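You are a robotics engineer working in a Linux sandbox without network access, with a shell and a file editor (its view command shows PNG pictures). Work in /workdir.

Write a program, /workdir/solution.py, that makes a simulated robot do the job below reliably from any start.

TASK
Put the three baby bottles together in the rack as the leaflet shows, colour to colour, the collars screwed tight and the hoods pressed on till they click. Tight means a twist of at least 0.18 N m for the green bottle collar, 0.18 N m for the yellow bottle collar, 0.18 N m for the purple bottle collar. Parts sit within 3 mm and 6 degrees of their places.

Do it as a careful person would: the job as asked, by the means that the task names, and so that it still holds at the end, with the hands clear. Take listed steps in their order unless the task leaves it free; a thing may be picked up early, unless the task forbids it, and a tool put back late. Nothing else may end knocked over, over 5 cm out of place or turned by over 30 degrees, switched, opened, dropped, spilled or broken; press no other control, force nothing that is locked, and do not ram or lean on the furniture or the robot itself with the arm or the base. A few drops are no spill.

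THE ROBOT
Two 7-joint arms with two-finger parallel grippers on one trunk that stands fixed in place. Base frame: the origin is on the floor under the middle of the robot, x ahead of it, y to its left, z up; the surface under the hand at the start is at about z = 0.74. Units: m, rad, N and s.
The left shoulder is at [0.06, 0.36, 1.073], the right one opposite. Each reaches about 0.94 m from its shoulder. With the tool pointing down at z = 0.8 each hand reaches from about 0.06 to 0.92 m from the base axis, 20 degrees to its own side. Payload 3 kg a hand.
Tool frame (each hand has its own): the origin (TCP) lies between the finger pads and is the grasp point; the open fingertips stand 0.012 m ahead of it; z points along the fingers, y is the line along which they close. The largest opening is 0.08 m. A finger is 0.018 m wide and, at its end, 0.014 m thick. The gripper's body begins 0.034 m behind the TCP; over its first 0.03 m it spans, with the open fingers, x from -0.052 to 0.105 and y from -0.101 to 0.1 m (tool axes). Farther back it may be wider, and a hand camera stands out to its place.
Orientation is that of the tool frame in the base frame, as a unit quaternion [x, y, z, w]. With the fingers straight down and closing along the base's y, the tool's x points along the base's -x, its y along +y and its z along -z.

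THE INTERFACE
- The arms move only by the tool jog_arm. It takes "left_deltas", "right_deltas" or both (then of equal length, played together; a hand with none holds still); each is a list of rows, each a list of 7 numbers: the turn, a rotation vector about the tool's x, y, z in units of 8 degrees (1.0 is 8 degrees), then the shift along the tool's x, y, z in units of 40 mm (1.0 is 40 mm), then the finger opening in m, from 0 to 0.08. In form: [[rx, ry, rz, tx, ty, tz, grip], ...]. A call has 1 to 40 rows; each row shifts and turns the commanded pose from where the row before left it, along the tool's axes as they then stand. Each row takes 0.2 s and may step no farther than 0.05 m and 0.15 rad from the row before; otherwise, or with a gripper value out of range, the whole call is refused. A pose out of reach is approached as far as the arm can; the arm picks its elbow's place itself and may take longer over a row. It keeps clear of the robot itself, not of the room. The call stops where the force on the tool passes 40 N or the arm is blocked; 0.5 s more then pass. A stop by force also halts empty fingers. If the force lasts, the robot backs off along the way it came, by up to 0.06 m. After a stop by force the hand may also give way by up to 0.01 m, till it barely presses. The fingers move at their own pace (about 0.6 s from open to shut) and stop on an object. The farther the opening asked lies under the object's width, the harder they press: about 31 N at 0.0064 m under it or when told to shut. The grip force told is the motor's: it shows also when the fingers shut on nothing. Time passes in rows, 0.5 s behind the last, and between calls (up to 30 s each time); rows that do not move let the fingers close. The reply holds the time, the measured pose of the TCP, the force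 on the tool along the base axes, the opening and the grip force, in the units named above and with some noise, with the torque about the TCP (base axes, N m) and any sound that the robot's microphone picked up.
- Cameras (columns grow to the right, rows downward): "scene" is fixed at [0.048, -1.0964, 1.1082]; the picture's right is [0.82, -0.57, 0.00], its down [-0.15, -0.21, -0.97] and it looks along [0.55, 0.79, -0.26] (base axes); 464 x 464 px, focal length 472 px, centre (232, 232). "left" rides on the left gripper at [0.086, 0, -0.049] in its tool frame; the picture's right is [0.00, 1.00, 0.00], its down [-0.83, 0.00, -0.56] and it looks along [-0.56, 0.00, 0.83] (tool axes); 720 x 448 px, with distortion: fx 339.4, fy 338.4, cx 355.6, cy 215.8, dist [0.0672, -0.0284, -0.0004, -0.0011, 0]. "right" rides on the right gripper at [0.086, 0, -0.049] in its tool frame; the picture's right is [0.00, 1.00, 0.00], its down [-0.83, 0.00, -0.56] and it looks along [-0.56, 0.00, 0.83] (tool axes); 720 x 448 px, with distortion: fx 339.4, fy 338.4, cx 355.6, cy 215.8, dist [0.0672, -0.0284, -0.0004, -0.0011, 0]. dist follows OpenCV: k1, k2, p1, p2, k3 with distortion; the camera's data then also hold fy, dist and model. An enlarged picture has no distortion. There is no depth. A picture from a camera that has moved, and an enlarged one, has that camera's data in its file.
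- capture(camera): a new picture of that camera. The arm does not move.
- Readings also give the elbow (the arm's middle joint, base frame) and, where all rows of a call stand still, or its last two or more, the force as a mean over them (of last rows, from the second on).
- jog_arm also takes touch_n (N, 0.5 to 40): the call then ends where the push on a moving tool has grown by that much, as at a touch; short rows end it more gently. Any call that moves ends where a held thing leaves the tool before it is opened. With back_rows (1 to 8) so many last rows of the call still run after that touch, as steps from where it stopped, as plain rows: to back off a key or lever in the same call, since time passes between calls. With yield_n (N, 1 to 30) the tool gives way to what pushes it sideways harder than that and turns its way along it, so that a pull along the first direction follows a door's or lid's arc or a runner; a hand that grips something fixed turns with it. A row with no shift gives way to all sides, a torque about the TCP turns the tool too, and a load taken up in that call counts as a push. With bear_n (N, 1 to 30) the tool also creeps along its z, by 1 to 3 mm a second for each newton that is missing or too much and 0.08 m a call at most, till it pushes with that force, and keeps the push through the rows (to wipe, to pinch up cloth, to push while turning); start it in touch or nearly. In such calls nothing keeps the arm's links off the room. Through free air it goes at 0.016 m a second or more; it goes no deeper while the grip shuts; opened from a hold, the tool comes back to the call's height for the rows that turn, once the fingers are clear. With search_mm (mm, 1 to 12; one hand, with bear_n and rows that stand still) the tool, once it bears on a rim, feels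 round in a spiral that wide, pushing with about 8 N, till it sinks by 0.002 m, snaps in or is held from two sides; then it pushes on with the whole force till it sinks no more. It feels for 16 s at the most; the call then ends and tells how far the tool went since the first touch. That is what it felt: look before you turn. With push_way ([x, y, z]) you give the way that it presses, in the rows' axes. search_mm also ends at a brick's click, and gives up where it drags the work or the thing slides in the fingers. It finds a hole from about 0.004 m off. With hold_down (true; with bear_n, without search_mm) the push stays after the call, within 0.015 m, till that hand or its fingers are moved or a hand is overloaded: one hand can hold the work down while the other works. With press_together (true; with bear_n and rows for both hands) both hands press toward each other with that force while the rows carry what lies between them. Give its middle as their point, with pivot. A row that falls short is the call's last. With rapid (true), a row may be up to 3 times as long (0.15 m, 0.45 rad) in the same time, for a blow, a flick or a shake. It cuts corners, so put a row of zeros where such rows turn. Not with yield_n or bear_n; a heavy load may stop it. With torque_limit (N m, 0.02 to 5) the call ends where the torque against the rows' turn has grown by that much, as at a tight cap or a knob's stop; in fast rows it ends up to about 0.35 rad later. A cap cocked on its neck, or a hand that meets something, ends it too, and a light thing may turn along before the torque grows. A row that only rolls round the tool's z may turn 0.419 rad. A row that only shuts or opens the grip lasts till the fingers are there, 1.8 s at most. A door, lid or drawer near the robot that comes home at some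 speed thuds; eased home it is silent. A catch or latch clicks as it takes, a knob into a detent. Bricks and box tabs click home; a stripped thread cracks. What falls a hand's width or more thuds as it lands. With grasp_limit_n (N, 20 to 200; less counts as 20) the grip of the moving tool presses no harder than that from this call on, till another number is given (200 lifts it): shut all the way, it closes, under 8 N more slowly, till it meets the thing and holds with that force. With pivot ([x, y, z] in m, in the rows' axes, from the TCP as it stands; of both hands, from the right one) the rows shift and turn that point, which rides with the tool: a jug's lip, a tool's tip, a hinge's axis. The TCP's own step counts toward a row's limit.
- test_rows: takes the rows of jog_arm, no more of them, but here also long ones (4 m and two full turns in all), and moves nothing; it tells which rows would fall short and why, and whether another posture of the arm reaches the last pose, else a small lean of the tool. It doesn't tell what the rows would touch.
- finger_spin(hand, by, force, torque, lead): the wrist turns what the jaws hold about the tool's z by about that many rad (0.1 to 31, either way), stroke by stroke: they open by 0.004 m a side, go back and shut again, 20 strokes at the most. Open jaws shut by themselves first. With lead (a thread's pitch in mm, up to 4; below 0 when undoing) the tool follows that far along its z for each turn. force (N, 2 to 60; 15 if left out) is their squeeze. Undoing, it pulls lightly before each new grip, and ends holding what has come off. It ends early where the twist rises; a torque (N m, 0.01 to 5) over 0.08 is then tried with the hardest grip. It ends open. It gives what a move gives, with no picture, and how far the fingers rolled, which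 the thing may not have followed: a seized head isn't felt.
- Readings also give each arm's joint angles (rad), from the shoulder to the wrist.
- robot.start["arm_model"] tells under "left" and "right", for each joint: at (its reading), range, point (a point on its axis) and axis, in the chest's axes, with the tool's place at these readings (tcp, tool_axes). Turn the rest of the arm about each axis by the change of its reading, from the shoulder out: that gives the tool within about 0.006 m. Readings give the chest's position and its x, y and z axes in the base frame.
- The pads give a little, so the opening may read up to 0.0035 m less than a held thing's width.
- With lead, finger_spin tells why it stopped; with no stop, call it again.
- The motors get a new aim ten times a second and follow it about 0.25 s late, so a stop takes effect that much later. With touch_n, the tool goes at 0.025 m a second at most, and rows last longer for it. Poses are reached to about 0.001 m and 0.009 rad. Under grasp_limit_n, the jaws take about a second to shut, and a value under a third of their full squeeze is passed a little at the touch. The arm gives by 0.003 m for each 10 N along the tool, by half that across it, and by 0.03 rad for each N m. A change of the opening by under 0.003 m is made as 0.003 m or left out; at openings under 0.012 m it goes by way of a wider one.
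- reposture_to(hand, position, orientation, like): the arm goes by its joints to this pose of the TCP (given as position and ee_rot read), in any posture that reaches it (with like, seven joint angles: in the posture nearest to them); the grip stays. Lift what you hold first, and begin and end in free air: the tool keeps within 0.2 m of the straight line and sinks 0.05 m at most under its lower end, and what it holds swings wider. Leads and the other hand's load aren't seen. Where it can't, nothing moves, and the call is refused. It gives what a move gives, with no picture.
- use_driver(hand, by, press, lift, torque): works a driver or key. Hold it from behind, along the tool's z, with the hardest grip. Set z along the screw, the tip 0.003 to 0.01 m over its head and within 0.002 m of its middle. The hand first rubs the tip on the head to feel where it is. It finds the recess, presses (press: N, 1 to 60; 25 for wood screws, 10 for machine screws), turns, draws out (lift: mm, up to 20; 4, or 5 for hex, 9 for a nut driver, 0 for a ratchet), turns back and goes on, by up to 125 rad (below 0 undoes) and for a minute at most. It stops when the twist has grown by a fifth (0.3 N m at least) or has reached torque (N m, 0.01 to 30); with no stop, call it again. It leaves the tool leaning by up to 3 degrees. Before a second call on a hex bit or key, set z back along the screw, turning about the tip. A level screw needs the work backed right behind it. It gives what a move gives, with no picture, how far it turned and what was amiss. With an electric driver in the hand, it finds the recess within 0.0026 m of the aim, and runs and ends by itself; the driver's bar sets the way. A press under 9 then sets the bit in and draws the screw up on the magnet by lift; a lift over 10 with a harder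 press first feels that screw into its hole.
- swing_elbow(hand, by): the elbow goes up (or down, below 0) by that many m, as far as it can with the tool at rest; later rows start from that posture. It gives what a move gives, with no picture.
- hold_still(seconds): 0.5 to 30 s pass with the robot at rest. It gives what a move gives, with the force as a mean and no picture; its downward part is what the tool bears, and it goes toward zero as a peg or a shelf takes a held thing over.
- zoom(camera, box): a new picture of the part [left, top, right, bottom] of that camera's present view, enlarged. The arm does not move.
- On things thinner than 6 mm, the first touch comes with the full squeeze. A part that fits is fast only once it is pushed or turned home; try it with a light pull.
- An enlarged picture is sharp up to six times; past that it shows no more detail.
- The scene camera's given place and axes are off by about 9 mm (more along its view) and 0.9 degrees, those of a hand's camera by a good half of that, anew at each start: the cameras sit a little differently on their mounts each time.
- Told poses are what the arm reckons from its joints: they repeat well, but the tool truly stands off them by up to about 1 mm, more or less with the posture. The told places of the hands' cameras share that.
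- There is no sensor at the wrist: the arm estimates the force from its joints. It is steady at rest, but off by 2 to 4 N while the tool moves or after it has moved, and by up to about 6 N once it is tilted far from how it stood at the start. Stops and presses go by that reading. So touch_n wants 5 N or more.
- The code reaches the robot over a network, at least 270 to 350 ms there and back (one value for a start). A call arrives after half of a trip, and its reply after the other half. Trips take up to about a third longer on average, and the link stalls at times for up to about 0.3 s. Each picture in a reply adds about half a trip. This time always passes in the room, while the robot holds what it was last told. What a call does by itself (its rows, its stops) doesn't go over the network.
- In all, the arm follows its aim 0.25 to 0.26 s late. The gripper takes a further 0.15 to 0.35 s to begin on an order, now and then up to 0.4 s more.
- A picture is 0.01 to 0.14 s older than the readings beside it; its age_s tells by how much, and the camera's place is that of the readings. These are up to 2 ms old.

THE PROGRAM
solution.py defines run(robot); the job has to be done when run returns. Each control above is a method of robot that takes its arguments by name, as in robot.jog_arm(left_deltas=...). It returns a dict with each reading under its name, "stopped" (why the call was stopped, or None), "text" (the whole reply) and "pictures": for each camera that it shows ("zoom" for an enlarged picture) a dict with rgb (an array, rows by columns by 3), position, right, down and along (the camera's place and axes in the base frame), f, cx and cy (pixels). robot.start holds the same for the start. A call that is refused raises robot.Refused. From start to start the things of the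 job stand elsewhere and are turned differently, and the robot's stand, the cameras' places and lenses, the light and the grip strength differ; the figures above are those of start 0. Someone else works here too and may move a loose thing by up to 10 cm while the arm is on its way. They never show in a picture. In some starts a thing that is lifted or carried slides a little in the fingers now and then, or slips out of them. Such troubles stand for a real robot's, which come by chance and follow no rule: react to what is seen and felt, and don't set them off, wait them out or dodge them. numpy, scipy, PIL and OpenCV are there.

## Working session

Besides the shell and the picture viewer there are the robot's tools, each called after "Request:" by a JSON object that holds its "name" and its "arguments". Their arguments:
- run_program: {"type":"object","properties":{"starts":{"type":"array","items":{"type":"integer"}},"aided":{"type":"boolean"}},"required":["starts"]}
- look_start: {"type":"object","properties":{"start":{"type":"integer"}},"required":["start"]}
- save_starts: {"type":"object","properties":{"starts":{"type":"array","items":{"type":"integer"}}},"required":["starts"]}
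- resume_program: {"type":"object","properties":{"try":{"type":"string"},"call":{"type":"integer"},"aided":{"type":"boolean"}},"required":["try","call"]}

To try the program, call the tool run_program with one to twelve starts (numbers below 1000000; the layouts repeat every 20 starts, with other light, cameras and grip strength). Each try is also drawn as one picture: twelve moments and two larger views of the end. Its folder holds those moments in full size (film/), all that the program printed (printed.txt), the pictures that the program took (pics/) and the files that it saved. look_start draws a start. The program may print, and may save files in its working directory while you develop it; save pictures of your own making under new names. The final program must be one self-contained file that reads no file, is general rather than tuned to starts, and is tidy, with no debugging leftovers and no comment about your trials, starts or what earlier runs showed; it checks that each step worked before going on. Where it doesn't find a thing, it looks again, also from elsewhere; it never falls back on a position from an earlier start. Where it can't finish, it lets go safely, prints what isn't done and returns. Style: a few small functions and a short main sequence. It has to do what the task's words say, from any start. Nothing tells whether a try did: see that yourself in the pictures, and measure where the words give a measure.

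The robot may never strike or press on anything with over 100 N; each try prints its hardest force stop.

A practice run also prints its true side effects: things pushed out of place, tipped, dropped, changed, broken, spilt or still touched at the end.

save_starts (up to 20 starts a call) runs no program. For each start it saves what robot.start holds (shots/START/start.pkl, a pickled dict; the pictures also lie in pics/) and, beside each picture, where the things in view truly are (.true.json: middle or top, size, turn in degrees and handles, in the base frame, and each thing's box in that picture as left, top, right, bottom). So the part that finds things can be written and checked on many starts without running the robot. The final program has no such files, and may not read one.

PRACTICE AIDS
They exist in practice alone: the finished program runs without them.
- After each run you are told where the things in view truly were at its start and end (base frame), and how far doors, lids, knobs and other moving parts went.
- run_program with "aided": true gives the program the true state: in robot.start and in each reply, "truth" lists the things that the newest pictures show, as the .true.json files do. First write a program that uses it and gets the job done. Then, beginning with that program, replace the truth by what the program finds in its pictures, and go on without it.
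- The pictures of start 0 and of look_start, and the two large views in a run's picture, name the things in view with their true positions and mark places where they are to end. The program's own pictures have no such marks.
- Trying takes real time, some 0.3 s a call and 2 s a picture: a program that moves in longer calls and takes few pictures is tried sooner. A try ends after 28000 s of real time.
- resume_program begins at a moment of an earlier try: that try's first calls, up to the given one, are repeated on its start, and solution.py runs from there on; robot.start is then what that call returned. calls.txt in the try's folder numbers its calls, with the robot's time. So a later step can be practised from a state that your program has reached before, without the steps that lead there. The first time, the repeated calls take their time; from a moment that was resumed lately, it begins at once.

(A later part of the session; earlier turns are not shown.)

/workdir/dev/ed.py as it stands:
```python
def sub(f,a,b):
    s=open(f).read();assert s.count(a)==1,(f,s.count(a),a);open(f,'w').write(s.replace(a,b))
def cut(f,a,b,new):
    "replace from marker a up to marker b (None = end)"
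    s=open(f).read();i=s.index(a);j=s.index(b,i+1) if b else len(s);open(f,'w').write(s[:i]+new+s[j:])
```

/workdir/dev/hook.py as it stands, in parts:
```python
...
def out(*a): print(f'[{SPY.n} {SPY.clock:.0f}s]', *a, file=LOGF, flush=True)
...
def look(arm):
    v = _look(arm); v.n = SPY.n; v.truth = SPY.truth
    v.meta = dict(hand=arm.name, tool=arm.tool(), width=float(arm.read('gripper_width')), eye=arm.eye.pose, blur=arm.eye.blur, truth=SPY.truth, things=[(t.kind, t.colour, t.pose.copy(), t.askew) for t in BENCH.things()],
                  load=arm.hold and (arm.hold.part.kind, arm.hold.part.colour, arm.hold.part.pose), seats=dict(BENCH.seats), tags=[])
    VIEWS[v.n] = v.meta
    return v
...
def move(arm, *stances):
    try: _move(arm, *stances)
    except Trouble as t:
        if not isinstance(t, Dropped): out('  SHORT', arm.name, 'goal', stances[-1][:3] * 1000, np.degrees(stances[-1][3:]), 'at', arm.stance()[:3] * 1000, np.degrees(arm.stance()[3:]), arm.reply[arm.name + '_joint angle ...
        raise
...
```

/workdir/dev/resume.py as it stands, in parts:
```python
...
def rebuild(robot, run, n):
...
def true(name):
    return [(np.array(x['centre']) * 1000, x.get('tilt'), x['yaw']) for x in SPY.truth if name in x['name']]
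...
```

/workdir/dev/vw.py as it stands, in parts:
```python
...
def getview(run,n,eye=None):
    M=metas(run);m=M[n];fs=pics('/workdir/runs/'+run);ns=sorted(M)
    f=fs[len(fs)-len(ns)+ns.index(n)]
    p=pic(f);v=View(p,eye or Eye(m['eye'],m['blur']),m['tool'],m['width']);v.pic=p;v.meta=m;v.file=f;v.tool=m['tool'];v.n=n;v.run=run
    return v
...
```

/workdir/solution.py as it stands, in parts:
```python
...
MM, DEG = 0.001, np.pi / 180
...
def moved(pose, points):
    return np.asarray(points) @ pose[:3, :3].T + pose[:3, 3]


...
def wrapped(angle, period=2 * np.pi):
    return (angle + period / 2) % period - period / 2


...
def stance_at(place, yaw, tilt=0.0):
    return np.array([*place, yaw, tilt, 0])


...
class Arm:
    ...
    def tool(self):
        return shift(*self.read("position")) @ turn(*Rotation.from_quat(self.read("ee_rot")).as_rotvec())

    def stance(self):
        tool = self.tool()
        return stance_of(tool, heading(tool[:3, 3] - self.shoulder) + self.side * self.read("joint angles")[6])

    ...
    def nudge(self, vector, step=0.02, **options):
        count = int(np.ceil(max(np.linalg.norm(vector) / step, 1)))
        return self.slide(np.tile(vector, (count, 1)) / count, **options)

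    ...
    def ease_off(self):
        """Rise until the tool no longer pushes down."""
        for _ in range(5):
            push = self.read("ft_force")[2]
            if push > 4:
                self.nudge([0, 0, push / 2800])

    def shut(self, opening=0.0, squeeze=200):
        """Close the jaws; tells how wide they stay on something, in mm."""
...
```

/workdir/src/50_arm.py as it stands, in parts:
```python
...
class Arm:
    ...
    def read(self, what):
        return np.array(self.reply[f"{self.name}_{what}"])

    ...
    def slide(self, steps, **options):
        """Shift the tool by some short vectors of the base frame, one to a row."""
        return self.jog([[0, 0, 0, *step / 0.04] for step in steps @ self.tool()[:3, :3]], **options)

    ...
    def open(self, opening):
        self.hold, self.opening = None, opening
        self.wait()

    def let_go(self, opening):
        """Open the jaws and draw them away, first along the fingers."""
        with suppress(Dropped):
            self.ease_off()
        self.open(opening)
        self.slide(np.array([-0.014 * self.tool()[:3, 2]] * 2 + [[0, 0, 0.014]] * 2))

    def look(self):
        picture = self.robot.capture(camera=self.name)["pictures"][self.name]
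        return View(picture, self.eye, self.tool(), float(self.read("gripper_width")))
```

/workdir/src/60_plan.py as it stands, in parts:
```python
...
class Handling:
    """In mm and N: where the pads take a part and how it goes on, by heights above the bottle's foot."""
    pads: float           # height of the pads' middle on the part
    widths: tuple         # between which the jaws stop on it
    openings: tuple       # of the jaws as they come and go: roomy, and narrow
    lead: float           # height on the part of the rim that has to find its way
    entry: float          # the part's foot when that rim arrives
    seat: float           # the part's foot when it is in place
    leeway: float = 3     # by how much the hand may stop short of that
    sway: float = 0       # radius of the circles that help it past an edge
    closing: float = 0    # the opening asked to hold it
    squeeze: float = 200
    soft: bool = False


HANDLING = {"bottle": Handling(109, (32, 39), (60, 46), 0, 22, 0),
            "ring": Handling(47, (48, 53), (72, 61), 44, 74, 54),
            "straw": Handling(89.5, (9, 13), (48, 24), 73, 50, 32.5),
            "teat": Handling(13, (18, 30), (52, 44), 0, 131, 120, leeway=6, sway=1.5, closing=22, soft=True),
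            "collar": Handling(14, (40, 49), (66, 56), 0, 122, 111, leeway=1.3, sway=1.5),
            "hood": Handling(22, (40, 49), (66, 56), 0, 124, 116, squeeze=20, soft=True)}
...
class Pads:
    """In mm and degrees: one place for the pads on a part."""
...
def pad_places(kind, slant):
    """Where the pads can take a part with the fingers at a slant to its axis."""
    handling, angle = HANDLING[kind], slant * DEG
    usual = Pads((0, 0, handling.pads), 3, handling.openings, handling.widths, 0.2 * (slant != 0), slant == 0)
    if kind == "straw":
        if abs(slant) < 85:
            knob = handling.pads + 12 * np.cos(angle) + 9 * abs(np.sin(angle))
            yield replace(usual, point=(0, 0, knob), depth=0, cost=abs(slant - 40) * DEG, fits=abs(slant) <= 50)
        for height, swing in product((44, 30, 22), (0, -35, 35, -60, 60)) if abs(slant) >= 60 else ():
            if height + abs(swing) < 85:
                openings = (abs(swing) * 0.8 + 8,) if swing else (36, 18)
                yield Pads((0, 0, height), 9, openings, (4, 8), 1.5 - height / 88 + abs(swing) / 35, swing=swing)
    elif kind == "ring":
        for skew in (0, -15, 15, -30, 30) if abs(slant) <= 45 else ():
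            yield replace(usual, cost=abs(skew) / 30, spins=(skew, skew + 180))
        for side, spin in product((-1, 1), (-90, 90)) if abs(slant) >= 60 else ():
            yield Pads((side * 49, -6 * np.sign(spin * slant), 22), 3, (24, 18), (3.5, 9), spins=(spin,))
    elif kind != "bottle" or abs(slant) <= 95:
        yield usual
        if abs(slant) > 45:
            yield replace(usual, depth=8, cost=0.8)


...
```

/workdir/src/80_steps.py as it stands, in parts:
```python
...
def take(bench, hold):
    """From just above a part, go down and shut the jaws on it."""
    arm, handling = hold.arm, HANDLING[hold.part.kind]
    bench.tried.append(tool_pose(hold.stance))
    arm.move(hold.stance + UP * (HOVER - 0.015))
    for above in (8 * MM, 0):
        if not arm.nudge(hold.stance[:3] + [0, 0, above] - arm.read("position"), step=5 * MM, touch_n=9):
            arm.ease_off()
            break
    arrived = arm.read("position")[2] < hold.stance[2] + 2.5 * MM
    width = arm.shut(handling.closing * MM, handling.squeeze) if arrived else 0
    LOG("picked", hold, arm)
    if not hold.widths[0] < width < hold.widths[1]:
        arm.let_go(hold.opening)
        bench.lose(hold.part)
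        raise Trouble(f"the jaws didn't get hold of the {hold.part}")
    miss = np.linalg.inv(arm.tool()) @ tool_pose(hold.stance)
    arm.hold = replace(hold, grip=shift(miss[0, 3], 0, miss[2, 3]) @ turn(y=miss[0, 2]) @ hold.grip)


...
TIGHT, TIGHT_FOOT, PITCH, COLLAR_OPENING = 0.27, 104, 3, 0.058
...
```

View /tmp/v.png

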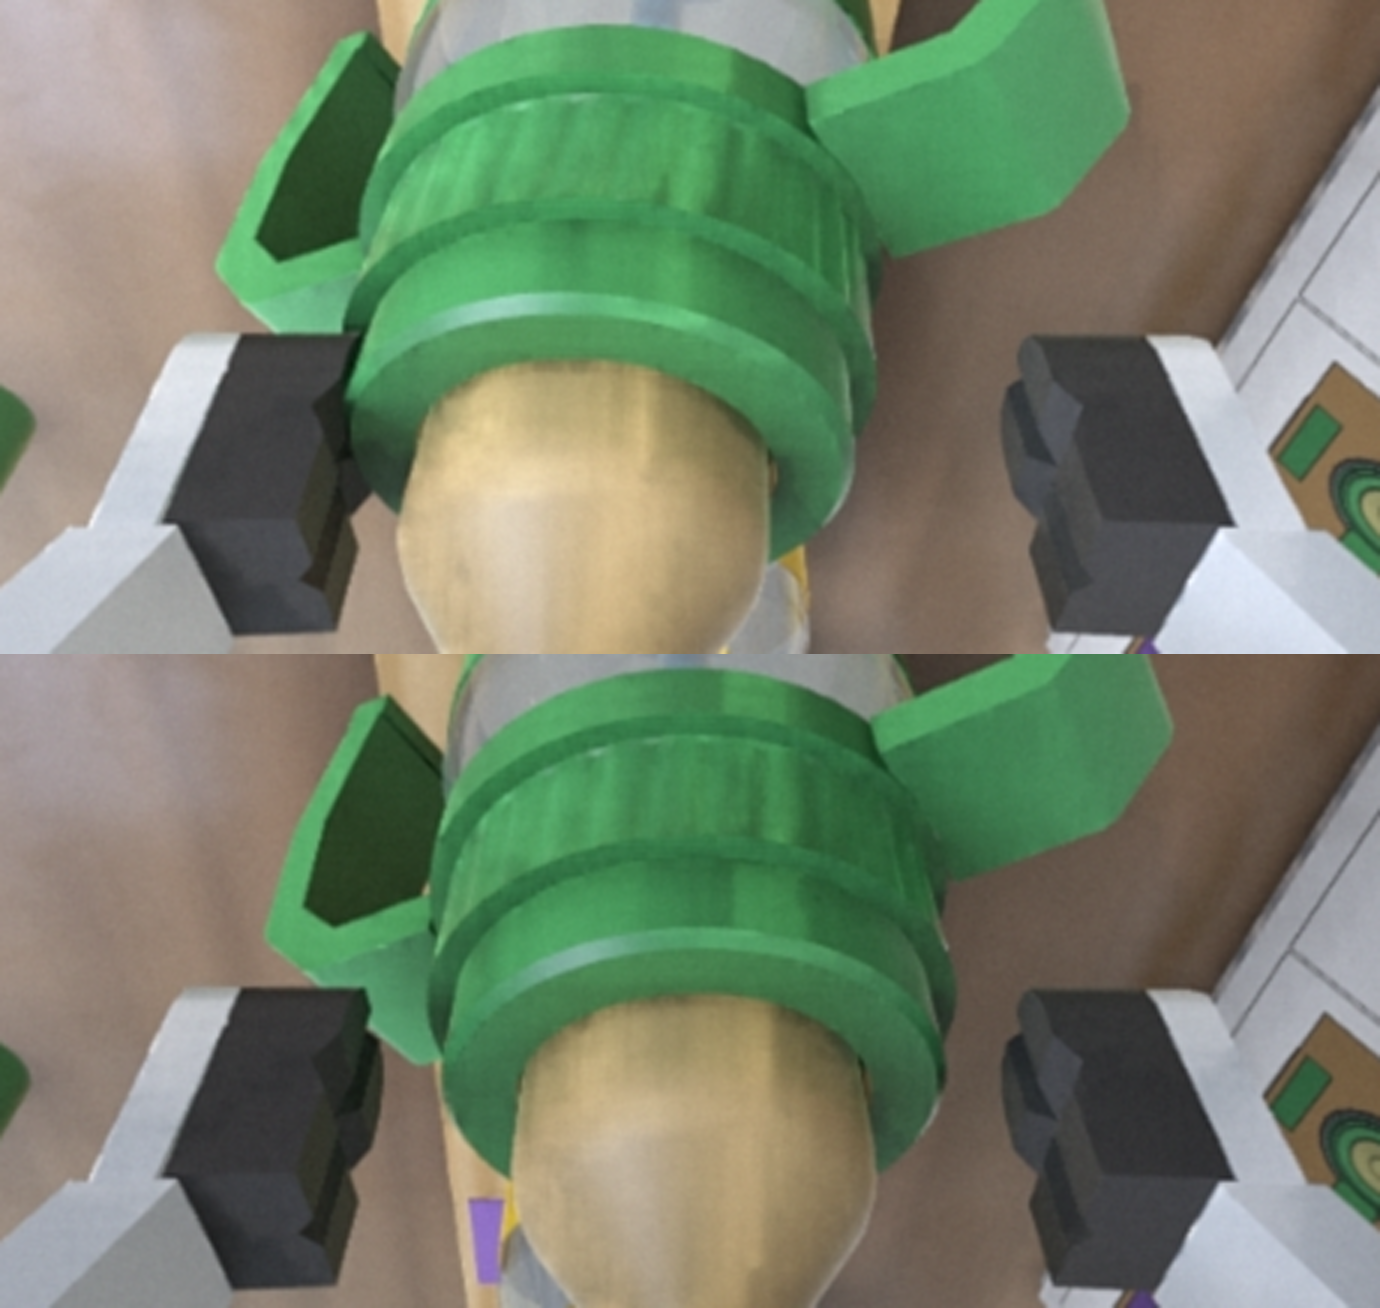

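```bash
cd /workdir
grep -v "^\[.*\]   test" runs/030_start74/log.txt | cut -c1-200 | grep -n "ring" | head -60; grep -l "clings\|ring doesn't sit" runs/*/printed.txt | xargs grep -c "clings\|ring doesn't sit"
```

```text
33:[131 266s] follow green ring [497.3  69.6 765. ] sup 0.78 seen 1.00 pic 131 err [ 0.3 -0.4 -0. ] tilt 0.0/0 yaw 116.5/-64.0
34:[135 273s] picked green ring  right [497.1  69.1 790.3] [116.4   0.3   0. ] slant 0 open 72 cost 0.7 w 50.8
35:[140 279s] grip green ring [0.  0.  0.3] lean -0.0 sup 0.91/0.89 pic 140 err [-0.1  0.  -0.1] tilt 0.3/0 yaw 89.8/-90.0 | before err [-0.1  0.   0.2] tilt 0.3/0 yaw 89.8/-90.0 [89.8  0.2 -0.3]
39:[149 291s] inspect green ring off [1.  0.8 0. ] sup 0.83 seen 1.00 pic 149 err [-0.2 -0.4  0. ] tilt 0.0/0 yaw 90.2/-90.0
40:[154 305s] follow yellow ring [563.9 314.6 765. ] sup 0.98 seen 1.00 pic 154 err [-1.1 -0.4 -0. ] tilt 0.0/0 yaw 120.6/121.0
41:[158 312s] picked yellow ring  left [564.3 314.6 790.2] [-59.3   0.1   0.2] slant 0 open 72 cost 0.5 w 51.1
43:[162 320s] passed yellow ring  left [520.2  79.6 790.1] [-30.4   0.1  -0.1] slant 0 open 72 cost 0.5 w 51.1
44:[165 323s] follow yellow ring [519.1  79.  765. ] sup 0.99 seen 1.00 pic 165 err [-1.9  0.   0. ] tilt 0.0/0 yaw 149.5/150.0
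45:[170 334s] follow yellow ring [520.9  79.1 765. ] sup 0.93 seen 1.00 pic 170 err [-0.1  0.1  0. ] tilt 0.0/0 yaw 149.6/150.0
46:[174 342s] picked yellow ring  right [521.1  79.1 790. ] [-30.7   0.1  -0.1] slant 0 open 72 cost 0.6 w 51.1
47:[179 350s] grip yellow ring [0.  0.  0.3] lean -0.0 sup 0.93/0.95 pic 179 err [ 0.5 -0.1 -0.3] tilt 0.1/0 yaw -90.2/-90.0 | before err [ 0.5 -0.1  0. ] tilt 0.1/0 yaw -90.2/-90.0 [89.8  0.1 -0.1]
51:[187 361s] inspect yellow ring off [0.  0.3 0. ] sup 0.74 seen 1.00 pic 187 err [ 0.1 -0.1  0. ] tilt 0.0/0 yaw -89.2/-89.0
52:[191 371s] follow purple ring [736.8 227.6 765. ] sup 0.99 seen 1.00 pic 191 err [-1.2 -1.4  0. ] tilt 0.0/0 yaw 160.4/160.0
53:[195 379s] picked purple ring  left [736.8 227.4 790.4] [-19.3   0.2   0. ] slant 0 open 72 cost 0.3 w 50.8
55:[199 386s] passed purple ring  left [521.5  79.8 790.3] [-30.1  -0.    0.1] slant 0 open 72 cost 0.3 w 50.8
56:[202 390s] follow purple ring [507.   75.1 765. ] sup 0.12 seen 1.00 pic 202 err [ -9.    4.1 -56. ] tilt 0.0/1 yaw 149.3/150.0
57:[203 393s] PRINT Trouble: the purple ring clings to a finger
59:[206 397s] passed purple ring  left [520.1  80.  790.3] [-30.1   0.3  -0.2] slant 0 open 72 cost 0.3 w 51.1
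60:[209 400s] follow purple ring [519.2  80.4 765. ] sup 0.00 seen 1.00 pic 209 err [  3.2   9.4 -56. ] tilt 0.0/1 yaw 150.0/150.0
61:[210 403s] PRINT Trouble: the purple ring clings to a finger
63:[213 408s] passed purple ring  left [520.2  79.4 790.6] [-30.1   0.6   0.1] slant 0 open 72 cost 0.3 w 51.1
64:[216 411s] follow purple ring [520.3  79.4 765. ] sup 0.00 seen 1.00 pic 216 err [  3.3   8.4 -56. ] tilt 0.0/1 yaw 150.0/150.0
65:[217 414s] PRINT Trouble: the purple ring clings to a finger
67:[220 418s] passed purple ring  left [520.   80.2 790.4] [-30.1   0.2  -0.2] slant 0 open 72 cost 0.3 w 51.4
68:[223 422s] follow purple ring [519.7  80.3 765. ] sup 0.00 seen 1.00 pic 223 err [  3.7   9.3 -56. ] tilt 0.0/0 yaw 150.0/150.0
69:[224 424s] PRINT Trouble: the purple ring clings to a finger
71:[227 429s] passed purple ring  left [520.1  79.6 790.5] [-30.    0.1   0.1] slant 0 open 72 cost 0.3 w 51.4
72:[230 432s] follow purple ring [509.7  74.4 765. ] sup 0.04 seen 1.00 pic 230 err [ -6.3   3.4 -56. ] tilt 0.0/1 yaw 149.3/150.0
73:[231 435s] PRINT Trouble: the purple ring clings to a finger
75:[234 440s] passed purple ring  left [519.7  79.6 790.5] [-30.    0.1   0.1] slant 0 open 72 cost 0.3 w 51.1
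76:[237 443s] follow purple ring [521.2  79.  765. ] sup 0.00 seen 1.00 pic 237 err [  5.2   8.  -56. ] tilt 0.0/1 yaw 149.9/150.0
77:[238 446s] PRINT Trouble: the purple ring clings to a finger
79:[241 451s] passed purple ring  left [520.3  79.  790.2] [-30.    0.3  -0.1] slant 0 open 72 cost 0.3 w 51.1
80:[244 454s] follow purple ring [520.2  79.  765. ] sup 0.00 seen 1.00 pic 244 err [  4.2   9.  -56. ] tilt 0.0/0 yaw 150.0/150.0
81:[245 457s] PRINT Trouble: the purple ring clings to a finger
83:[248 462s] passed purple ring  left [520.2  80.2 790.4] [-30.    0.3  -0.1] slant 0 open 72 cost 0.3 w 51.4
84:[251 465s] follow purple ring [504.4  76.1 765. ] sup 0.15 seen 1.00 pic 251 err [-10.6   5.1 -56. ] tilt 0.0/0 yaw 149.2/150.0
85:[252 468s] PRINT Trouble: the purple ring clings to a finger
87:[255 472s] passed purple ring  left [520.3  79.4 790.6] [-30.    0.4  -0.1] slant 0 open 72 cost 0.3 w 51.4
88:[258 475s] follow purple ring [521.1  79.  765. ] sup 0.00 seen 1.00 pic 258 err [  5.1   8.  -56. ] tilt 0.0/0 yaw 149.9/150.0
89:[259 478s] PRINT Trouble: the purple ring clings to a finger
91:[262 483s] passed purple ring  left [520.   79.3 790.7] [-30.   -0.1   0.2] slant 0 open 72 cost 0.3 w 51.1
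92:[265 486s] follow purple ring [522.3  90.3 765. ] sup 0.11 seen 1.00 pic 265 err [ -3.7   1.3 -56. ] tilt 0.0/0 yaw 150.2/150.0
93:[278 525s] follow purple ring [509.   56.7 758.1] sup 0.95 seen 1.00 pic 278 err [ 0.  -1.3  0.1] tilt 69.1/70 yaw -34.7/145.0
94:[282 532s] picked purple ring  right [552.2  32.8 766.1] [55.3  9.1  0. ] slant -60 open 24 cost 0.9 w 5.9
96:[286 542s] passed purple ring  right [482.   46.7 765.9] [-60.1 -55.    0.7] slant -60 open 24 cost 0.9 w 5.9
97:[289 546s] follow purple ring [524.8  81.6 765. ] sup 0.89 seen 0.96 pic 289 err [ 0.8 -0.4  0. ] tilt 0.0/0 yaw -149.6/30.0
98:[292 552s] follow purple ring [524.5  82.4 765. ] sup 0.95 seen 1.00 pic 292 err [0.5 0.4 0. ] tilt 0.0/0 yaw -149.5/30.0
99:[296 559s] picked purple ring  right [524.7  82.5 790.7] [30.4  0.2  0.2] slant 0 open 72 cost 0.5 w 50.8
100:[301 565s] grip purple ring [-0. -0.  0.] lean 0.0 sup 0.93/0.97 pic 301 err [-0.3 -0.6  0.2] tilt 0.2/0 yaw -90.0/90.0 | before err [-0.3 -0.6  0.2] tilt 0.2/0 yaw -90.0/90.0 [90.   0.3 -0. ]
104:[308 575s] inspect purple ring off [-0.9  0.3  0. ] sup 0.80 seen 1.00 pic 308 err [ 0.2 -0.3  0. ] tilt 0.0/0 yaw -89.2/91.0
163:[521 962s] handles green ring [741.7  26.5 827. ] sup 0.52 seen 1.00 pic 521 err [-0.3 -0.5  0. ] tilt 0.0/0 yaw 150.5/150.0
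165:[530 978s] handles green ring [741.7  24.6 827. ] sup 0.62 seen 1.00 pic 530 err [ 0.7 -0.4  0. ] tilt 0.0/0 yaw 89.5/90.0
180:[627 1149s] handles yellow ring [741.4 -99.  827. ] sup 0.47 seen 1.00 pic 627 err [-0.6 -0.   0. ] tilt 0.0/0 yaw 131.4/131.0
182:[636 1164s] handles yellow ring [741.7 -99.1 827. ] sup 0.62 seen 1.00 pic 636 err [-0.3 -0.1  0. ] tilt 0.0/0 yaw 90.1/90.0
197:[729 1334s] handles purple ring [ 743.4 -225.   827. ] sup 0.47 seen 1.00 pic 729 err [-0.6  0.  -0. ] tilt 0.0/0 yaw 124.2/-57.0
199:[738 1348s] handles purple ring [ 743.3 -224.5  827. ] sup 0.61 seen 1.00 pic 738 err [ 0.3  0.5 -0. ] tilt 0.0/0 yaw 89.4/-90.0
9
```

```bash
cd /workdir && cat > /tmp/t.py <<'E'
exec(open('/workdir/dev/vw.py').read())
ims=[]
for n in (202,223,140):
    v=getview('030_start74',n);ims.append(cv2.resize(v.pic['rgb'][200:448,120:600,::-1],None,fx=3,fy=3,interpolation=cv2.INTER_CUBIC)[100:620])
cv2.imwrite('/tmp/v.png',np.vstack(ims))
E
python /tmp/t.py; grep -v "^\[.*\]   test" runs/030_start74/log.txt | cut -c1-200 | sed -n '54,60p'; grep -n "ring" runs/026_start49/log.txt | cut -c1-200 | head -20
```

```text
[199 386s]   STOP stopped in row 7 (left hand): touch [] {'touch_n': 6} [0.5215, 0.0798, 0.7903] [-0.2, -0.9, 0.7] 0.0508
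[199 386s] passed purple ring  left [521.5  79.8 790.3] [-30.1  -0.    0.1] slant 0 open 72 cost 0.3 w 50.8
[202 390s] follow purple ring [507.   75.1 765. ] sup 0.12 seen 1.00 pic 202 err [ -9.    4.1 -56. ] tilt 0.0/1 yaw 149.3/150.0
[203 393s] PRINT Trouble: the purple ring clings to a finger
[206 397s]   STOP stopped in row 8 (left hand): touch [] {'touch_n': 6} [0.5201, 0.08, 0.7903] [-0.5, -1.0, 3.4] 0.0511
[206 397s] passed purple ring  left [520.1  80.  790.3] [-30.1   0.3  -0.2] slant 0 open 72 cost 0.3 w 51.1
[209 400s] follow purple ring [519.2  80.4 765. ] sup 0.00 seen 1.00 pic 209 err [  3.2   9.4 -56. ] tilt 0.0/1 yaw 150.0/150.0
28:[130 254s] follow green ring [602.1  35.4 765. ] sup 0.86 seen 1.00 pic 130 err [0.1 0.4 0. ] tilt 0.0/0 yaw -1.7/-2.0
29:[136 264s] picked green ring right [-1.6  0.1] w 50.9
30:[139 269s] grip green ring [-0.2 -0.   0.3] lean -0.0 sup 0.87/0.88 pic 139 err [ 0.3 -0.3  0.1] tilt 0.3/0 yaw 89.8/90.0 | before err [ 0.3 -0.5  0.4] tilt 0.3/0 yaw 89.5/90.0 [89.6  0.2] w 50.9
33:[145 278s] inspect green ring off [-0.2  0.8  0. ] sup 0.72 seen 1.00 pic 145 err [0.1 0.3 0. ] tilt 0.0/0 yaw 90.5/90.0
34:[148 283s] follow yellow ring [601.9 186.  765. ] sup 0.85 seen 1.00 pic 148 err [-0.1  1.   0. ] tilt 0.0/0 yaw -2.7/177.0
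35:[154 293s] picked yellow ring right [-2.5  0.3] w 50.9
36:[157 298s] grip yellow ring [-0.7 -0.6  0.2] lean -0.1 sup 0.87/0.81 pic 157 err [ 0.2 -0.1 -0.2] tilt 0.3/0 yaw 89.2/-91.0 | before err [-0.3 -0.9  0. ] tilt 0.2/0 yaw 89.3/-91.0 [89.4  0.5] w 50.
39:[163 307s] inspect yellow ring off [-0.2 -0.1  0. ] sup 0.63 seen 1.00 pic 163 err [-0.1 -0.4  0. ] tilt 0.0/0 yaw 90.3/-90.0
40:[168 319s] follow purple ring [670.8 313.6 765. ] sup 0.90 seen 1.00 pic 168 err [-0.2  0.6  0. ] tilt 0.0/0 yaw 6.6/-173.0
41:[174 329s] picked purple ring left [6.5 0. ] w 50.9
42:[176 332s] grip purple ring [-0.6  0.6 -0.2] lean -0.1 sup 0.86/0.87 pic 176 err [ 0.8 -0.3 -0.5] tilt 0.6/1 yaw -29.8/150.0 | before err [-0.  -0.5 -0.7] tilt 0.5/1 yaw -30.0/150.0 [-30.    0.3] w
44:[180 339s] passed purple ring left [-29.9  -0.1] w 71.8
45:[184 352s] follow purple ring [520.    0.  765.1] sup 0.00 seen 1.00 pic 184 err [ 161.  -589.  -329.9] tilt 0.3/0 yaw -30.0/-180.0
46:[184 352s] PRINT Trouble: the purple ring isn't where it was
47:[212 423s] PRINT Trouble: no ring for the purple bottle is to be seen
48:[238 493s] PRINT Trouble: no ring for the purple bottle is to be seen
49:[264 565s] PRINT Trouble: no ring for the purple bottle is to be seen
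50:[291 636s] PRINT Trouble: no ring for the purple bottle is to be seen
51:[317 706s] PRINT Trouble: no ring for the purple bottle is to be seen
96:[527 1052s] handles green ring [743.8 -74.2 827. ] sup 0.47 seen 1.00 pic 527 err [ 0.8 -0.2 -0. ] tilt 0.0/0 yaw 170.5/-10.0
```

View /tmp/v.png

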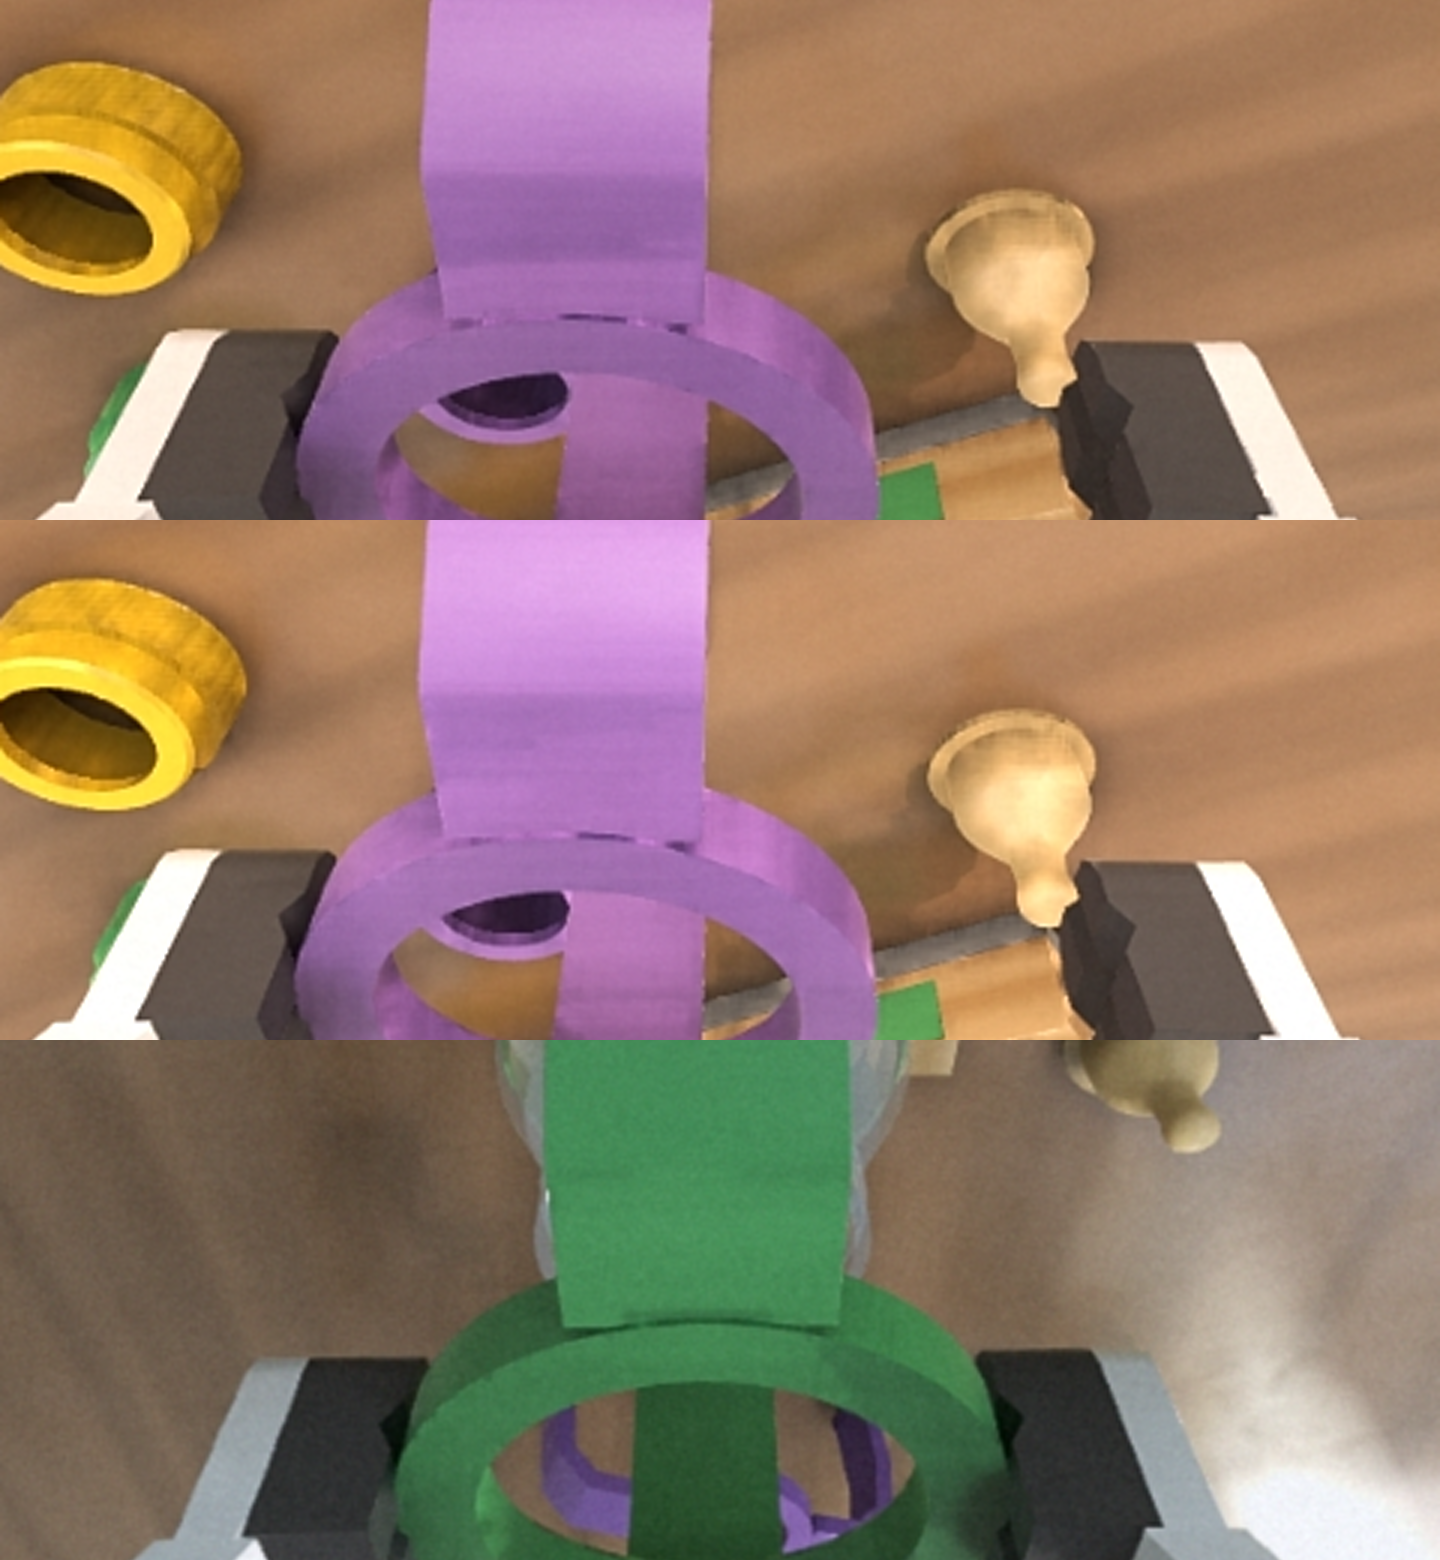

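```bash
cd /workdir && cat > /tmp/x.py <<'E'
def _run(robot):
    b = rebuild(robot, '030_start74', 191); arm = b.arms[0]; arm.opening = .072
    def ring():
        arm.look(); c, tilt, yaw = true('purple handle')[0]; return c / 1000, tilt, yaw
    yaw0 = arm.stance()[3]
    c, tilt, yaw = ring()
    def go(dz, dx, skew=0):
        y = yaw0 + wrapped(yaw * DEG - yaw0, np.pi) + skew * DEG
        arm.move(stance_at((c[0] + dx * MM * np.cos(y), c[1] + dx * MM * np.sin(y), .790 + dz * MM), y))
    go(20, 0)
    for squeeze in (200, 20):
        for dx, skew in ((0, 0), (1.2, 0), (-1.2, 0), (0, 4)):
            for dz in np.arange(-1.5, 2.6, .5):
                go(dz, dx, skew); w = arm.shut(squeeze=squeeze); z = arm.read('position')[2]
                arm.nudge([0, 0, .004]); arm.nudge([0, 0, -.0065], step=2.5 * MM, touch_n=6); arm.ease_off()
                arm.open(.072); c, tilt, yaw = ring(); off = moved(np.linalg.inv(arm.tool()), c) * 1000
                out('T', squeeze, dx, skew, dz, 'z %.1f w %.1f' % (z * 1000, w), off, tilt, 'STUCK' * int(abs(off[1]) > 5))
                if abs(off[1]) > 5:
                    for down in (1, 1, 1, 1):
                        arm.nudge([0, 0, -down * MM]); F = arm.read('ft_force'); c, tilt, yaw = ring(); out('   down', F, moved(np.linalg.inv(arm.tool()), c) * 1000, tilt)
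                    arm.nudge([0, 0, .012], step=.004); c, tilt, yaw = ring(); out('   up', c * 1000, tilt)
                    if c[2] > .768: return
                if tilt > 10: return
E
cat src/*.py dev/hook.py dev/resume.py /tmp/x.py > solution.py; python -m py_compile solution.py
```

```text
(no output)
```

Request:
{"name": "resume_program", "arguments": {"try": "030_start74", "call": 191, "aided": true}}

```text
start 74: the program ran to its end; ended at 1041 s after 535 calls; force stops 0; side effects: none; picture: runs/034_start74/film.png
truly, at the start (base frame, m): green banded baby bottle middle [0.759, 0.375, 0.799], turned 176.0 degrees; green handle ring middle [0.497, 0.07, 0.765], turned -64.0 degrees; vent straw middle [0.488, -0.223, 0.752], turned 48.0 degrees; bottle teat middle [0.634, 0.092, 0.759], turned -71.0 degrees; yellow banded baby bottle middle [0.56, 0.198, 0.799], turned -154.0 degrees; yellow handle ring middle [0.565, 0.315, 0.765], turned 121.0 degrees; vent straw middle [0.655, -0.589, 0.752], turned -94.0 degrees; bottle teat middle [0.604, -0.327, 0.759], turned 39.0 degrees; purple banded baby bottle middle [0.916, 0.293, 0.799], turned 95.0 degrees; purple handle ring middle [0.738, 0.229, 0.765], turned 160.0 degrees; vent straw middle [0.637, -0.256, 0.752], turned -81.0 degrees; bottle teat middle [0.538, -0.328, 0.759], turned -69.0 degrees; green bottle collar middle [0.594, -0.111, 0.75], turned 47.0 degrees; green bottle hood middle [0.669, -0.489, 0.764], turned -26.0 degrees; yellow bottle collar middle [0.515, -0.059, 0.75], turned -175.0 degrees; yellow bottle hood middle [0.515, -0.503, 0.764], turned -9.0 degrees
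truly, at the end (base frame, m): green banded baby bottle middle [0.741, 0.025, 0.807], turned -178.0 degrees; green handle ring middle [0.742, 0.026, 0.827], turned -90.0 degrees; vent straw middle [0.488, -0.223, 0.752], turned 48.0 degrees; bottle teat middle [0.634, 0.092, 0.759], turned -71.0 degrees; yellow banded baby bottle middle [0.741, -0.101, 0.807], turned 165.0 degrees; yellow handle ring middle [0.741, -0.1, 0.827], turned -89.0 degrees; vent straw middle [0.655, -0.589, 0.752], turned -94.0 degrees; bottle teat middle [0.604, -0.327, 0.759], turned 39.0 degrees; purple banded baby bottle middle [0.741, -0.225, 0.807], turned 51.0 degrees; purple handle ring middle [0.797, 0.339, 0.765], turned 160.0 degrees; vent straw middle [0.637, -0.256, 0.752], turned -81.0 degrees; bottle teat middle [0.538, -0.328, 0.759], turned -69.0 degrees; green bottle collar middle [0.594, -0.111, 0.75], turned 47.0 degrees; green bottle hood middle [0.669, -0.489, 0.764], turned -26.0 degrees; yellow bottle collar middle [0.515, -0.059, 0.75], turned -175.0 degrees; yellow bottle hood middle [0.515, -0.503, 0.764], turned -9.0 degrees
```

```bash
cd /workdir; grep -v STOP runs/034_start74/log.txt | cut -c1-120 | awk '{printf "%s  ", $0; if (NR%2==0) print ""}' | sed 's/\[[0-9]* [0-9]*s\]//g'
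```

```text
 T 200 0 0 -1.5 z 788.7 w 51.1 [ 0.2  0.4 22.9] 0    T 200 0 0 -1.0 z 789.1 w 51.1 [-1.   0.3 24.1] 0   
 T 200 0 0 -0.5 z 789.0 w 51.1 [ 0.3  0.6 23. ] 0    T 200 0 0 0.0 z 790.0 w 51.1 [ 0.4  0.7 24.5] 0   
 T 200 0 0 0.5 z 790.6 w 50.8 [-0.7  6.5 25.7] 0 STUCK      down [ 1.1 -0.3  0.5] [-0.8  6.5 24.5] 0  
    down [ 0.4 -1.6  0.5] [-0.6  6.6 23.6] 0      down [-0.2 -1.5  2. ] [-0.6  6.4 22.4] 0  
    down [ 0.1 -0.5  0.8] [-0.4  6.5 21.7] 0      up [742. 236. 765.] 0  
 T 200 0 0 1.0 z 790.6 w 50.8 [-0.9 10.9 25.5] 0 STUCK      down [-0.1 -0.4  0.8] [-1.6 10.2 24.1] 0  
    down [ 0.4 -0.9 -0.2] [-1.2  9.9 23.5] 0      down [ 0.9 -0.8  0.7] [-1.4 10.1 22.5] 0  
    down [ 0.2 -0.8  0.8] [-1.2  9.8 21.5] 0      up [746. 245. 765.] 0  
 T 200 0 0 1.5 z 791.4 w 51.1 [ 0.5  1.2 25.1] 0    T 200 0 0 2.0 z 792.2 w 51.1 [-0.6  0.6 26.4] 0   
 T 200 0 0 2.5 z 792.2 w 51.1 [ 0.2  0.8 27.1] 0    T 200 1.2 0 -1.5 z 788.6 w 51.1 [ 0.6  1.1 22.5] 0   
 T 200 1.2 0 -1.0 z 788.7 w 51.1 [ 0.   0.2 23.3] 0    T 200 1.2 0 -0.5 z 789.4 w 51.1 [ 1.7  1.2 24.4] 0   
 T 200 1.2 0 0.0 z 789.5 w 51.1 [ 0.5  1.  24.3] 0    T 200 1.2 0 0.5 z 790.3 w 51.1 [ 1.5  0.5 25.1] 0   
 T 200 1.2 0 1.0 z 791.2 w 51.1 [ 1.6  1.  26.1] 0    T 200 1.2 0 1.5 z 791.4 w 51.1 [ 0.2  1.1 24.1] 0   
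 T 200 1.2 0 2.0 z 792.0 w 51.1 [ 0.4  1.5 26.3] 0    T 200 1.2 0 2.5 z 792.1 w 51.1 [ 0.6  0.9 24.7] 0   
 T 200 -1.2 0 -1.5 z 788.8 w 51.1 [-0.7  1.1 23.8] 0    T 200 -1.2 0 -1.0 z 789.0 w 51.1 [-0.9  1.  22.7] 0   
 T 200 -1.2 0 -0.5 z 789.8 w 51.1 [-1.9 -0.  22.1] 0    T 200 -1.2 0 0.0 z 789.9 w 51.1 [-2.4  0.9 22.2] 0   
 T 200 -1.2 0 0.5 z 790.6 w 50.8 [-1.1  4.  24.5] 0    T 200 -1.2 0 1.0 z 791.7 w 51.1 [-0.2  1.1 26.8] 0   
 T 200 -1.2 0 1.5 z 789.0 w 51.1 [-2.1  0.5 23.6] 0    T 200 -1.2 0 2.0 z 791.7 w 51.1 [-1.1  0.4 26.2] 0   
 T 200 -1.2 0 2.5 z 792.4 w 51.1 [-2.   1.5 24.8] 0    T 200 0 4 -1.5 z 788.5 w 50.8 [ 0.3  0.4 22.3] 0   
 T 200 0 4 -1.0 z 789.7 w 50.8 [-0.6  1.6 24.5] 0    T 200 0 4 -0.5 z 789.5 w 50.8 [-0.1  0.5 23.7] 0   
 T 200 0 4 0.0 z 789.5 w 50.8 [-1.1  1.1 22.5] 0    T 200 0 4 0.5 z 790.6 w 50.8 [ 1.  11.  25.5] 0 STUCK  
    down [ 0.  -0.3  2.7] [ 1.2 10.8 25.4] 1      down [0.9 1.1 4.4] [ 1.2  8.9 25.1] 0  
    down [ 0.5 -1.5  0.1] [ 0.3  8.8 22.3] 0      down [ 0.2 -0.6  1. ] [ 0.4  8.8 21.3] 0  
    up [762. 275. 765.] 0   T 200 0 4 1.0 z 791.0 w 50.8 [ 0.1  0.4 25. ] 0   
 T 200 0 4 1.5 z 791.6 w 50.8 [ 0.2  1.  24.4] 0    T 200 0 4 2.0 z 791.6 w 50.8 [-1.   0.9 25.3] 0   
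 T 200 0 4 2.5 z 793.1 w 50.8 [ 0.9  0.6 28.1] 0    T 20 0 0 -1.5 z 788.5 w 51.4 [-0.9  0.5 22.1] 0   
 T 20 0 0 -1.0 z 789.4 w 51.4 [ 0.5  0.9 24.1] 0    T 20 0 0 -0.5 z 789.4 w 51.4 [-1.1  0.5 21.9] 0   
 T 20 0 0 0.0 z 789.9 w 51.4 [-0.5  1.  22.4] 0    T 20 0 0 0.5 z 790.8 w 51.4 [-0.4  0.9 25.7] 0   
 T 20 0 0 1.0 z 790.5 w 51.4 [ 0.1  9.7 24.2] 0 STUCK      down [ 0.3 -1.2  0.2] [ 0.2  9.6 23.5] 0  
    down [-0.5 -1.2 -0.9] [ 0.3  9.7 22.5] 0      down [ 0.3 -1.4  0. ] [ 0.3  9.6 21.3] 0  
    down [ 0.6 -1.3  1. ] [ 0.4  9.5 20.6] 0      up [769. 290. 765.] 0  
 T 20 0 0 1.5 z 790.7 w 51.4 [-0.6  0.8 23.4] 0    T 20 0 0 2.0 z 791.6 w 51.4 [-2.2  2.  24.6] 0   
 T 20 0 0 2.5 z 791.8 w 51.4 [ 0.7  0.5 26.8] 0    T 20 1.2 0 -1.5 z 788.7 w 51.4 [ 0.5  1.  22.4] 0   
 T 20 1.2 0 -1.0 z 789.4 w 51.4 [ 0.3  1.2 23.1] 0    T 20 1.2 0 -0.5 z 790.0 w 51.4 [ 1.8  1.3 25. ] 0   
 T 20 1.2 0 0.0 z 790.1 w 51.4 [ 2.   1.  24.9] 0    T 20 1.2 0 0.5 z 790.1 w 51.4 [ 0.5  0.8 23. ] 0   
 T 20 1.2 0 1.0 z 790.2 w 51.1 [ 1.4 11.1 25.2] 0 STUCK      down [ 0.  -0.4  2. ] [ 1.6 11.  25.2] 1  
    down [ 0.  -0.5  0.4] [ 1.8  9.9 22.6] 0      down [ 0.3 -1.   1.6] [ 2.1  9.7 22.3] 0  
    down [-0.4 -1.   1.3] [ 2.   9.9 21.2] 0      up [777. 307. 765.] 0  
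 T 20 1.2 0 1.5 z 791.6 w 51.4 [ 0.6  1.  24.6] 0    T 20 1.2 0 2.0 z 791.9 w 51.4 [ 0.2  0.5 26.7] 0   
 T 20 1.2 0 2.5 z 792.8 w 51.4 [ 1.2  1.2 26.6] 0    T 20 -1.2 0 -1.5 z 788.3 w 51.4 [-1.4  0.7 20.8] 0   
 T 20 -1.2 0 -1.0 z 789.0 w 51.4 [-1.8  1.2 21.7] 0    T 20 -1.2 0 -0.5 z 789.5 w 51.4 [-1.4  0.5 23.7] 0   
 T 20 -1.2 0 0.0 z 789.5 w 51.4 [-1.6  1.5 22.5] 0    T 20 -1.2 0 0.5 z 790.5 w 51.4 [-1.8 11.  25.3] 0 STUCK  
    down [ 0.8 -0.3  0.6] [-1.9 10.2 24.3] 0      down [ 0.6 -0.2  1.5] [-1.9 10.4 23.3] 0  
    down [-0.2 -0.1  2. ] [-1.9 10.6 22.2] 0      down [-0.3 -0.7  1.4] [-1.7 10.4 21.3] 0  
    up [786. 321. 765.] 0   T 20 -1.2 0 1.0 z 791.1 w 51.4 [-1.6  1.4 26.1] 0   
 T 20 -1.2 0 1.5 z 791.0 w 51.4 [-1.9  1.4 24.9] 0    T 20 -1.2 0 2.0 z 792.6 w 51.4 [-0.8  0.9 27.4] 0   
 T 20 -1.2 0 2.5 z 792.4 w 51.4 [-2.1  0.3 28.2] 0    T 20 0 4 -1.5 z 788.7 w 51.1 [ 0.4  1.  22.7] 0   
 T 20 0 4 -1.0 z 789.1 w 51.1 [-1.4  0.9 21.6] 0    T 20 0 4 -0.5 z 789.5 w 51.1 [-0.   0.9 21.9] 0   
 T 20 0 4 0.0 z 789.9 w 51.1 [-1.4  0.6 23.9] 0    T 20 0 4 0.5 z 790.2 w 51.1 [-0.3  8.3 23. ] 0 STUCK  
    down [ 0.5 -0.7  0.6] [-0.2  7.9 22.1] 0      down [ 1.1 -1.2  0.8] [-0.1  7.8 21.1] 0  
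    down [-0.1 -1.1  0.3] [-0.1  7.8 20.1] 0      down [ 0.1 -0.1 -0.2] [ 0.   7.9 19.1] 0  
    up [794. 335. 765.] 0   T 20 0 4 1.0 z 791.9 w 51.1 [-0.5  0.8 26.8] 0   
 T 20 0 4 1.5 z 791.7 w 51.1 [-0.9  1.6 25.7] 0    T 20 0 4 2.0 z 791.8 w 51.1 [ 0.2  1.  25.5] 0   
 T 20 0 4 2.5 z 792.8 w 51.1 [-0.5  0.7 26.6] 0    end real 449 cpu 8  
```

```bash
cd /workdir
cat > /tmp/e.py <<'E'
exec(open('/workdir/dev/ed.py').read())
f='src/50_arm.py'
cut(f,'    def let_go(self','    def look(self','''    def release(self, opening, dip=0.0):
        """Open the jaws without dragging a part that a fingertip rests on. A dip frees a rim from the pads' ribs."""
        with suppress(Dropped):
            self.ease_off()
        self.open(min(opening, self.read("gripper_width") + 6 * MM))
        self.slide(np.outer([-dip, 0, dip + 4 * MM], [0, 0, 1]))
        self.open(opening)

    def let_go(self, opening, dip=0.0):
        """Open the jaws and draw them away, first along the fingers."""
        self.release(opening, dip)
        self.slide(np.array([-0.013 * self.tool()[:3, 2]] * 2 + [[0, 0, 0.013]] * 2))

''')
f='src/60_plan.py'
sub(f,'''    soft: bool = False
''','''    soft: bool = False
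    depth: float = 3      # how far out along the fingers the pads' middle lies
    dip: float = 0        # of the loosened jaws, to get them off it
''')
sub(f,'44, 74, 54),','44, 74, 54, depth=1.7, dip=3),')
sub(f,'usual = Pads((0, 0, handling.pads), 3, handling.openings,','usual = Pads((0, 0, handling.pads), handling.depth, handling.openings,')
f='src/80_steps.py'
sub(f,'''    arm.let_go(hold.opening)
    part.pose, part.askew''','''    arm.let_go(hold.opening, HANDLING[part.kind].dip * MM)
    part.pose, part.askew''')
sub(f,'''    arm.let_go(hold.opening)
    part.pose = upright_on''','''    arm.let_go(hold.opening, handling.dip * MM)
    part.pose = upright_on''')
s=open(f).read();assert s.count('''    arm.ease_off()
    arm.open(COLLAR_OPENING)
''')==2;open(f,'w').write(s.replace('''    arm.ease_off()
    arm.open(COLLAR_OPENING)
''','''    arm.release(COLLAR_OPENING)
'''))
E
python /tmp/e.py; grep -n "depth=8\|cost=0.8" src/60_plan.py; cat dev/dry.py
```

```text
116:            yield replace(usual, depth=8, cost=0.8)
exec(open('/workdir/dev/vw.py').read())
def desc(hold,relief): return f"{np.degrees(hold.stance[3:]).round().astype(int).tolist()}s{np.degrees(upright_tilt(hold.grip)):.0f}{'w%.0f'%(hold.swing/DEG) if hold.swing else ''}o{hold.opening*1000:.0f}c{relief.clearance(hold.stance,hold.opening)*1000:.0f}${hold.cost:.1f}"
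def pick(bench,hold):
    bench.tried.append(tool_pose(hold.stance));hold.arm.hold=replace(hold);STEPS.append(f"{hold.arm.name[0]}:{hold.part.kind}{desc(hold,bench.relief(hold.part))}")
def put_down(bench,arm):
    h=arm.hold;w=ways_to_put_down(bench,h)[0];spot=replace(h.part,pose=tool_pose(w.stance)@h.grip).middle()[:2];i,t=put_down_tilts(h.part.kind,h.grip)
    h.part.pose=at_rest(h,spot,w.stance[3]).pose;h.part.askew=False;arm.hold=None;STEPS[-1]+=f"->{spot.round(2).tolist()}t{t/DEG:.0f}/{i/DEG:.0f}"
    if h.cost<1.6 and h.part.kind!='straw': STEPS[-1]=STEPS[-1][:4]+'>'
def put_on(bench,colour):
    arm=bench.fitter;hold=arm.hold;t=hold.part;seat=bench.seats[colour];h=HANDLING[t.kind]
    relief=Relief([o for o in bench.things() if o not in bench.stacks[colour]+[t]])
    o=next(ranked([replace(hold,cost=0,stance=fitting_stance(hold,seat,h.seat,y)) for y in fitting_yaws(bench,hold)],relief),None)
    if not o: raise Trouble('no fit '+str(t))
    if hold.cost<(1.6+.5*(t.kind=='straw')) and o.cost<1.3: STEPS.pop()
    else: STEPS[-1]+=f"=>{desc(o,relief)}"
    t.pose=tool_pose(o.stance)@hold.grip;arm.hold=None;bench.loose.remove(t);bench.stacks[colour].append(t);bench.tried.clear()
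screw_tight=align_handles=lambda *a:None
def free_hands(b):
    for a in b.arms: a.hold and put_down(b,a)
Bench.park=lambda *a,**k:None
def dry(b):
    global STEPS;STEPS=[];t0=time.time();assemble(b)
    print(' '.join(STEPS),[b.progress(c) for c in COLOURS],'%.0fs'%(time.time()-t0))
def first_bench(run):
    M=metas(run);return getbench(run,min(n for n in M if M[n]['seats']))
if sys.argv[0].endswith('dry.py'):
    for run in sys.argv[1:]: print(run,end=' ');dry(first_bench(run))
```

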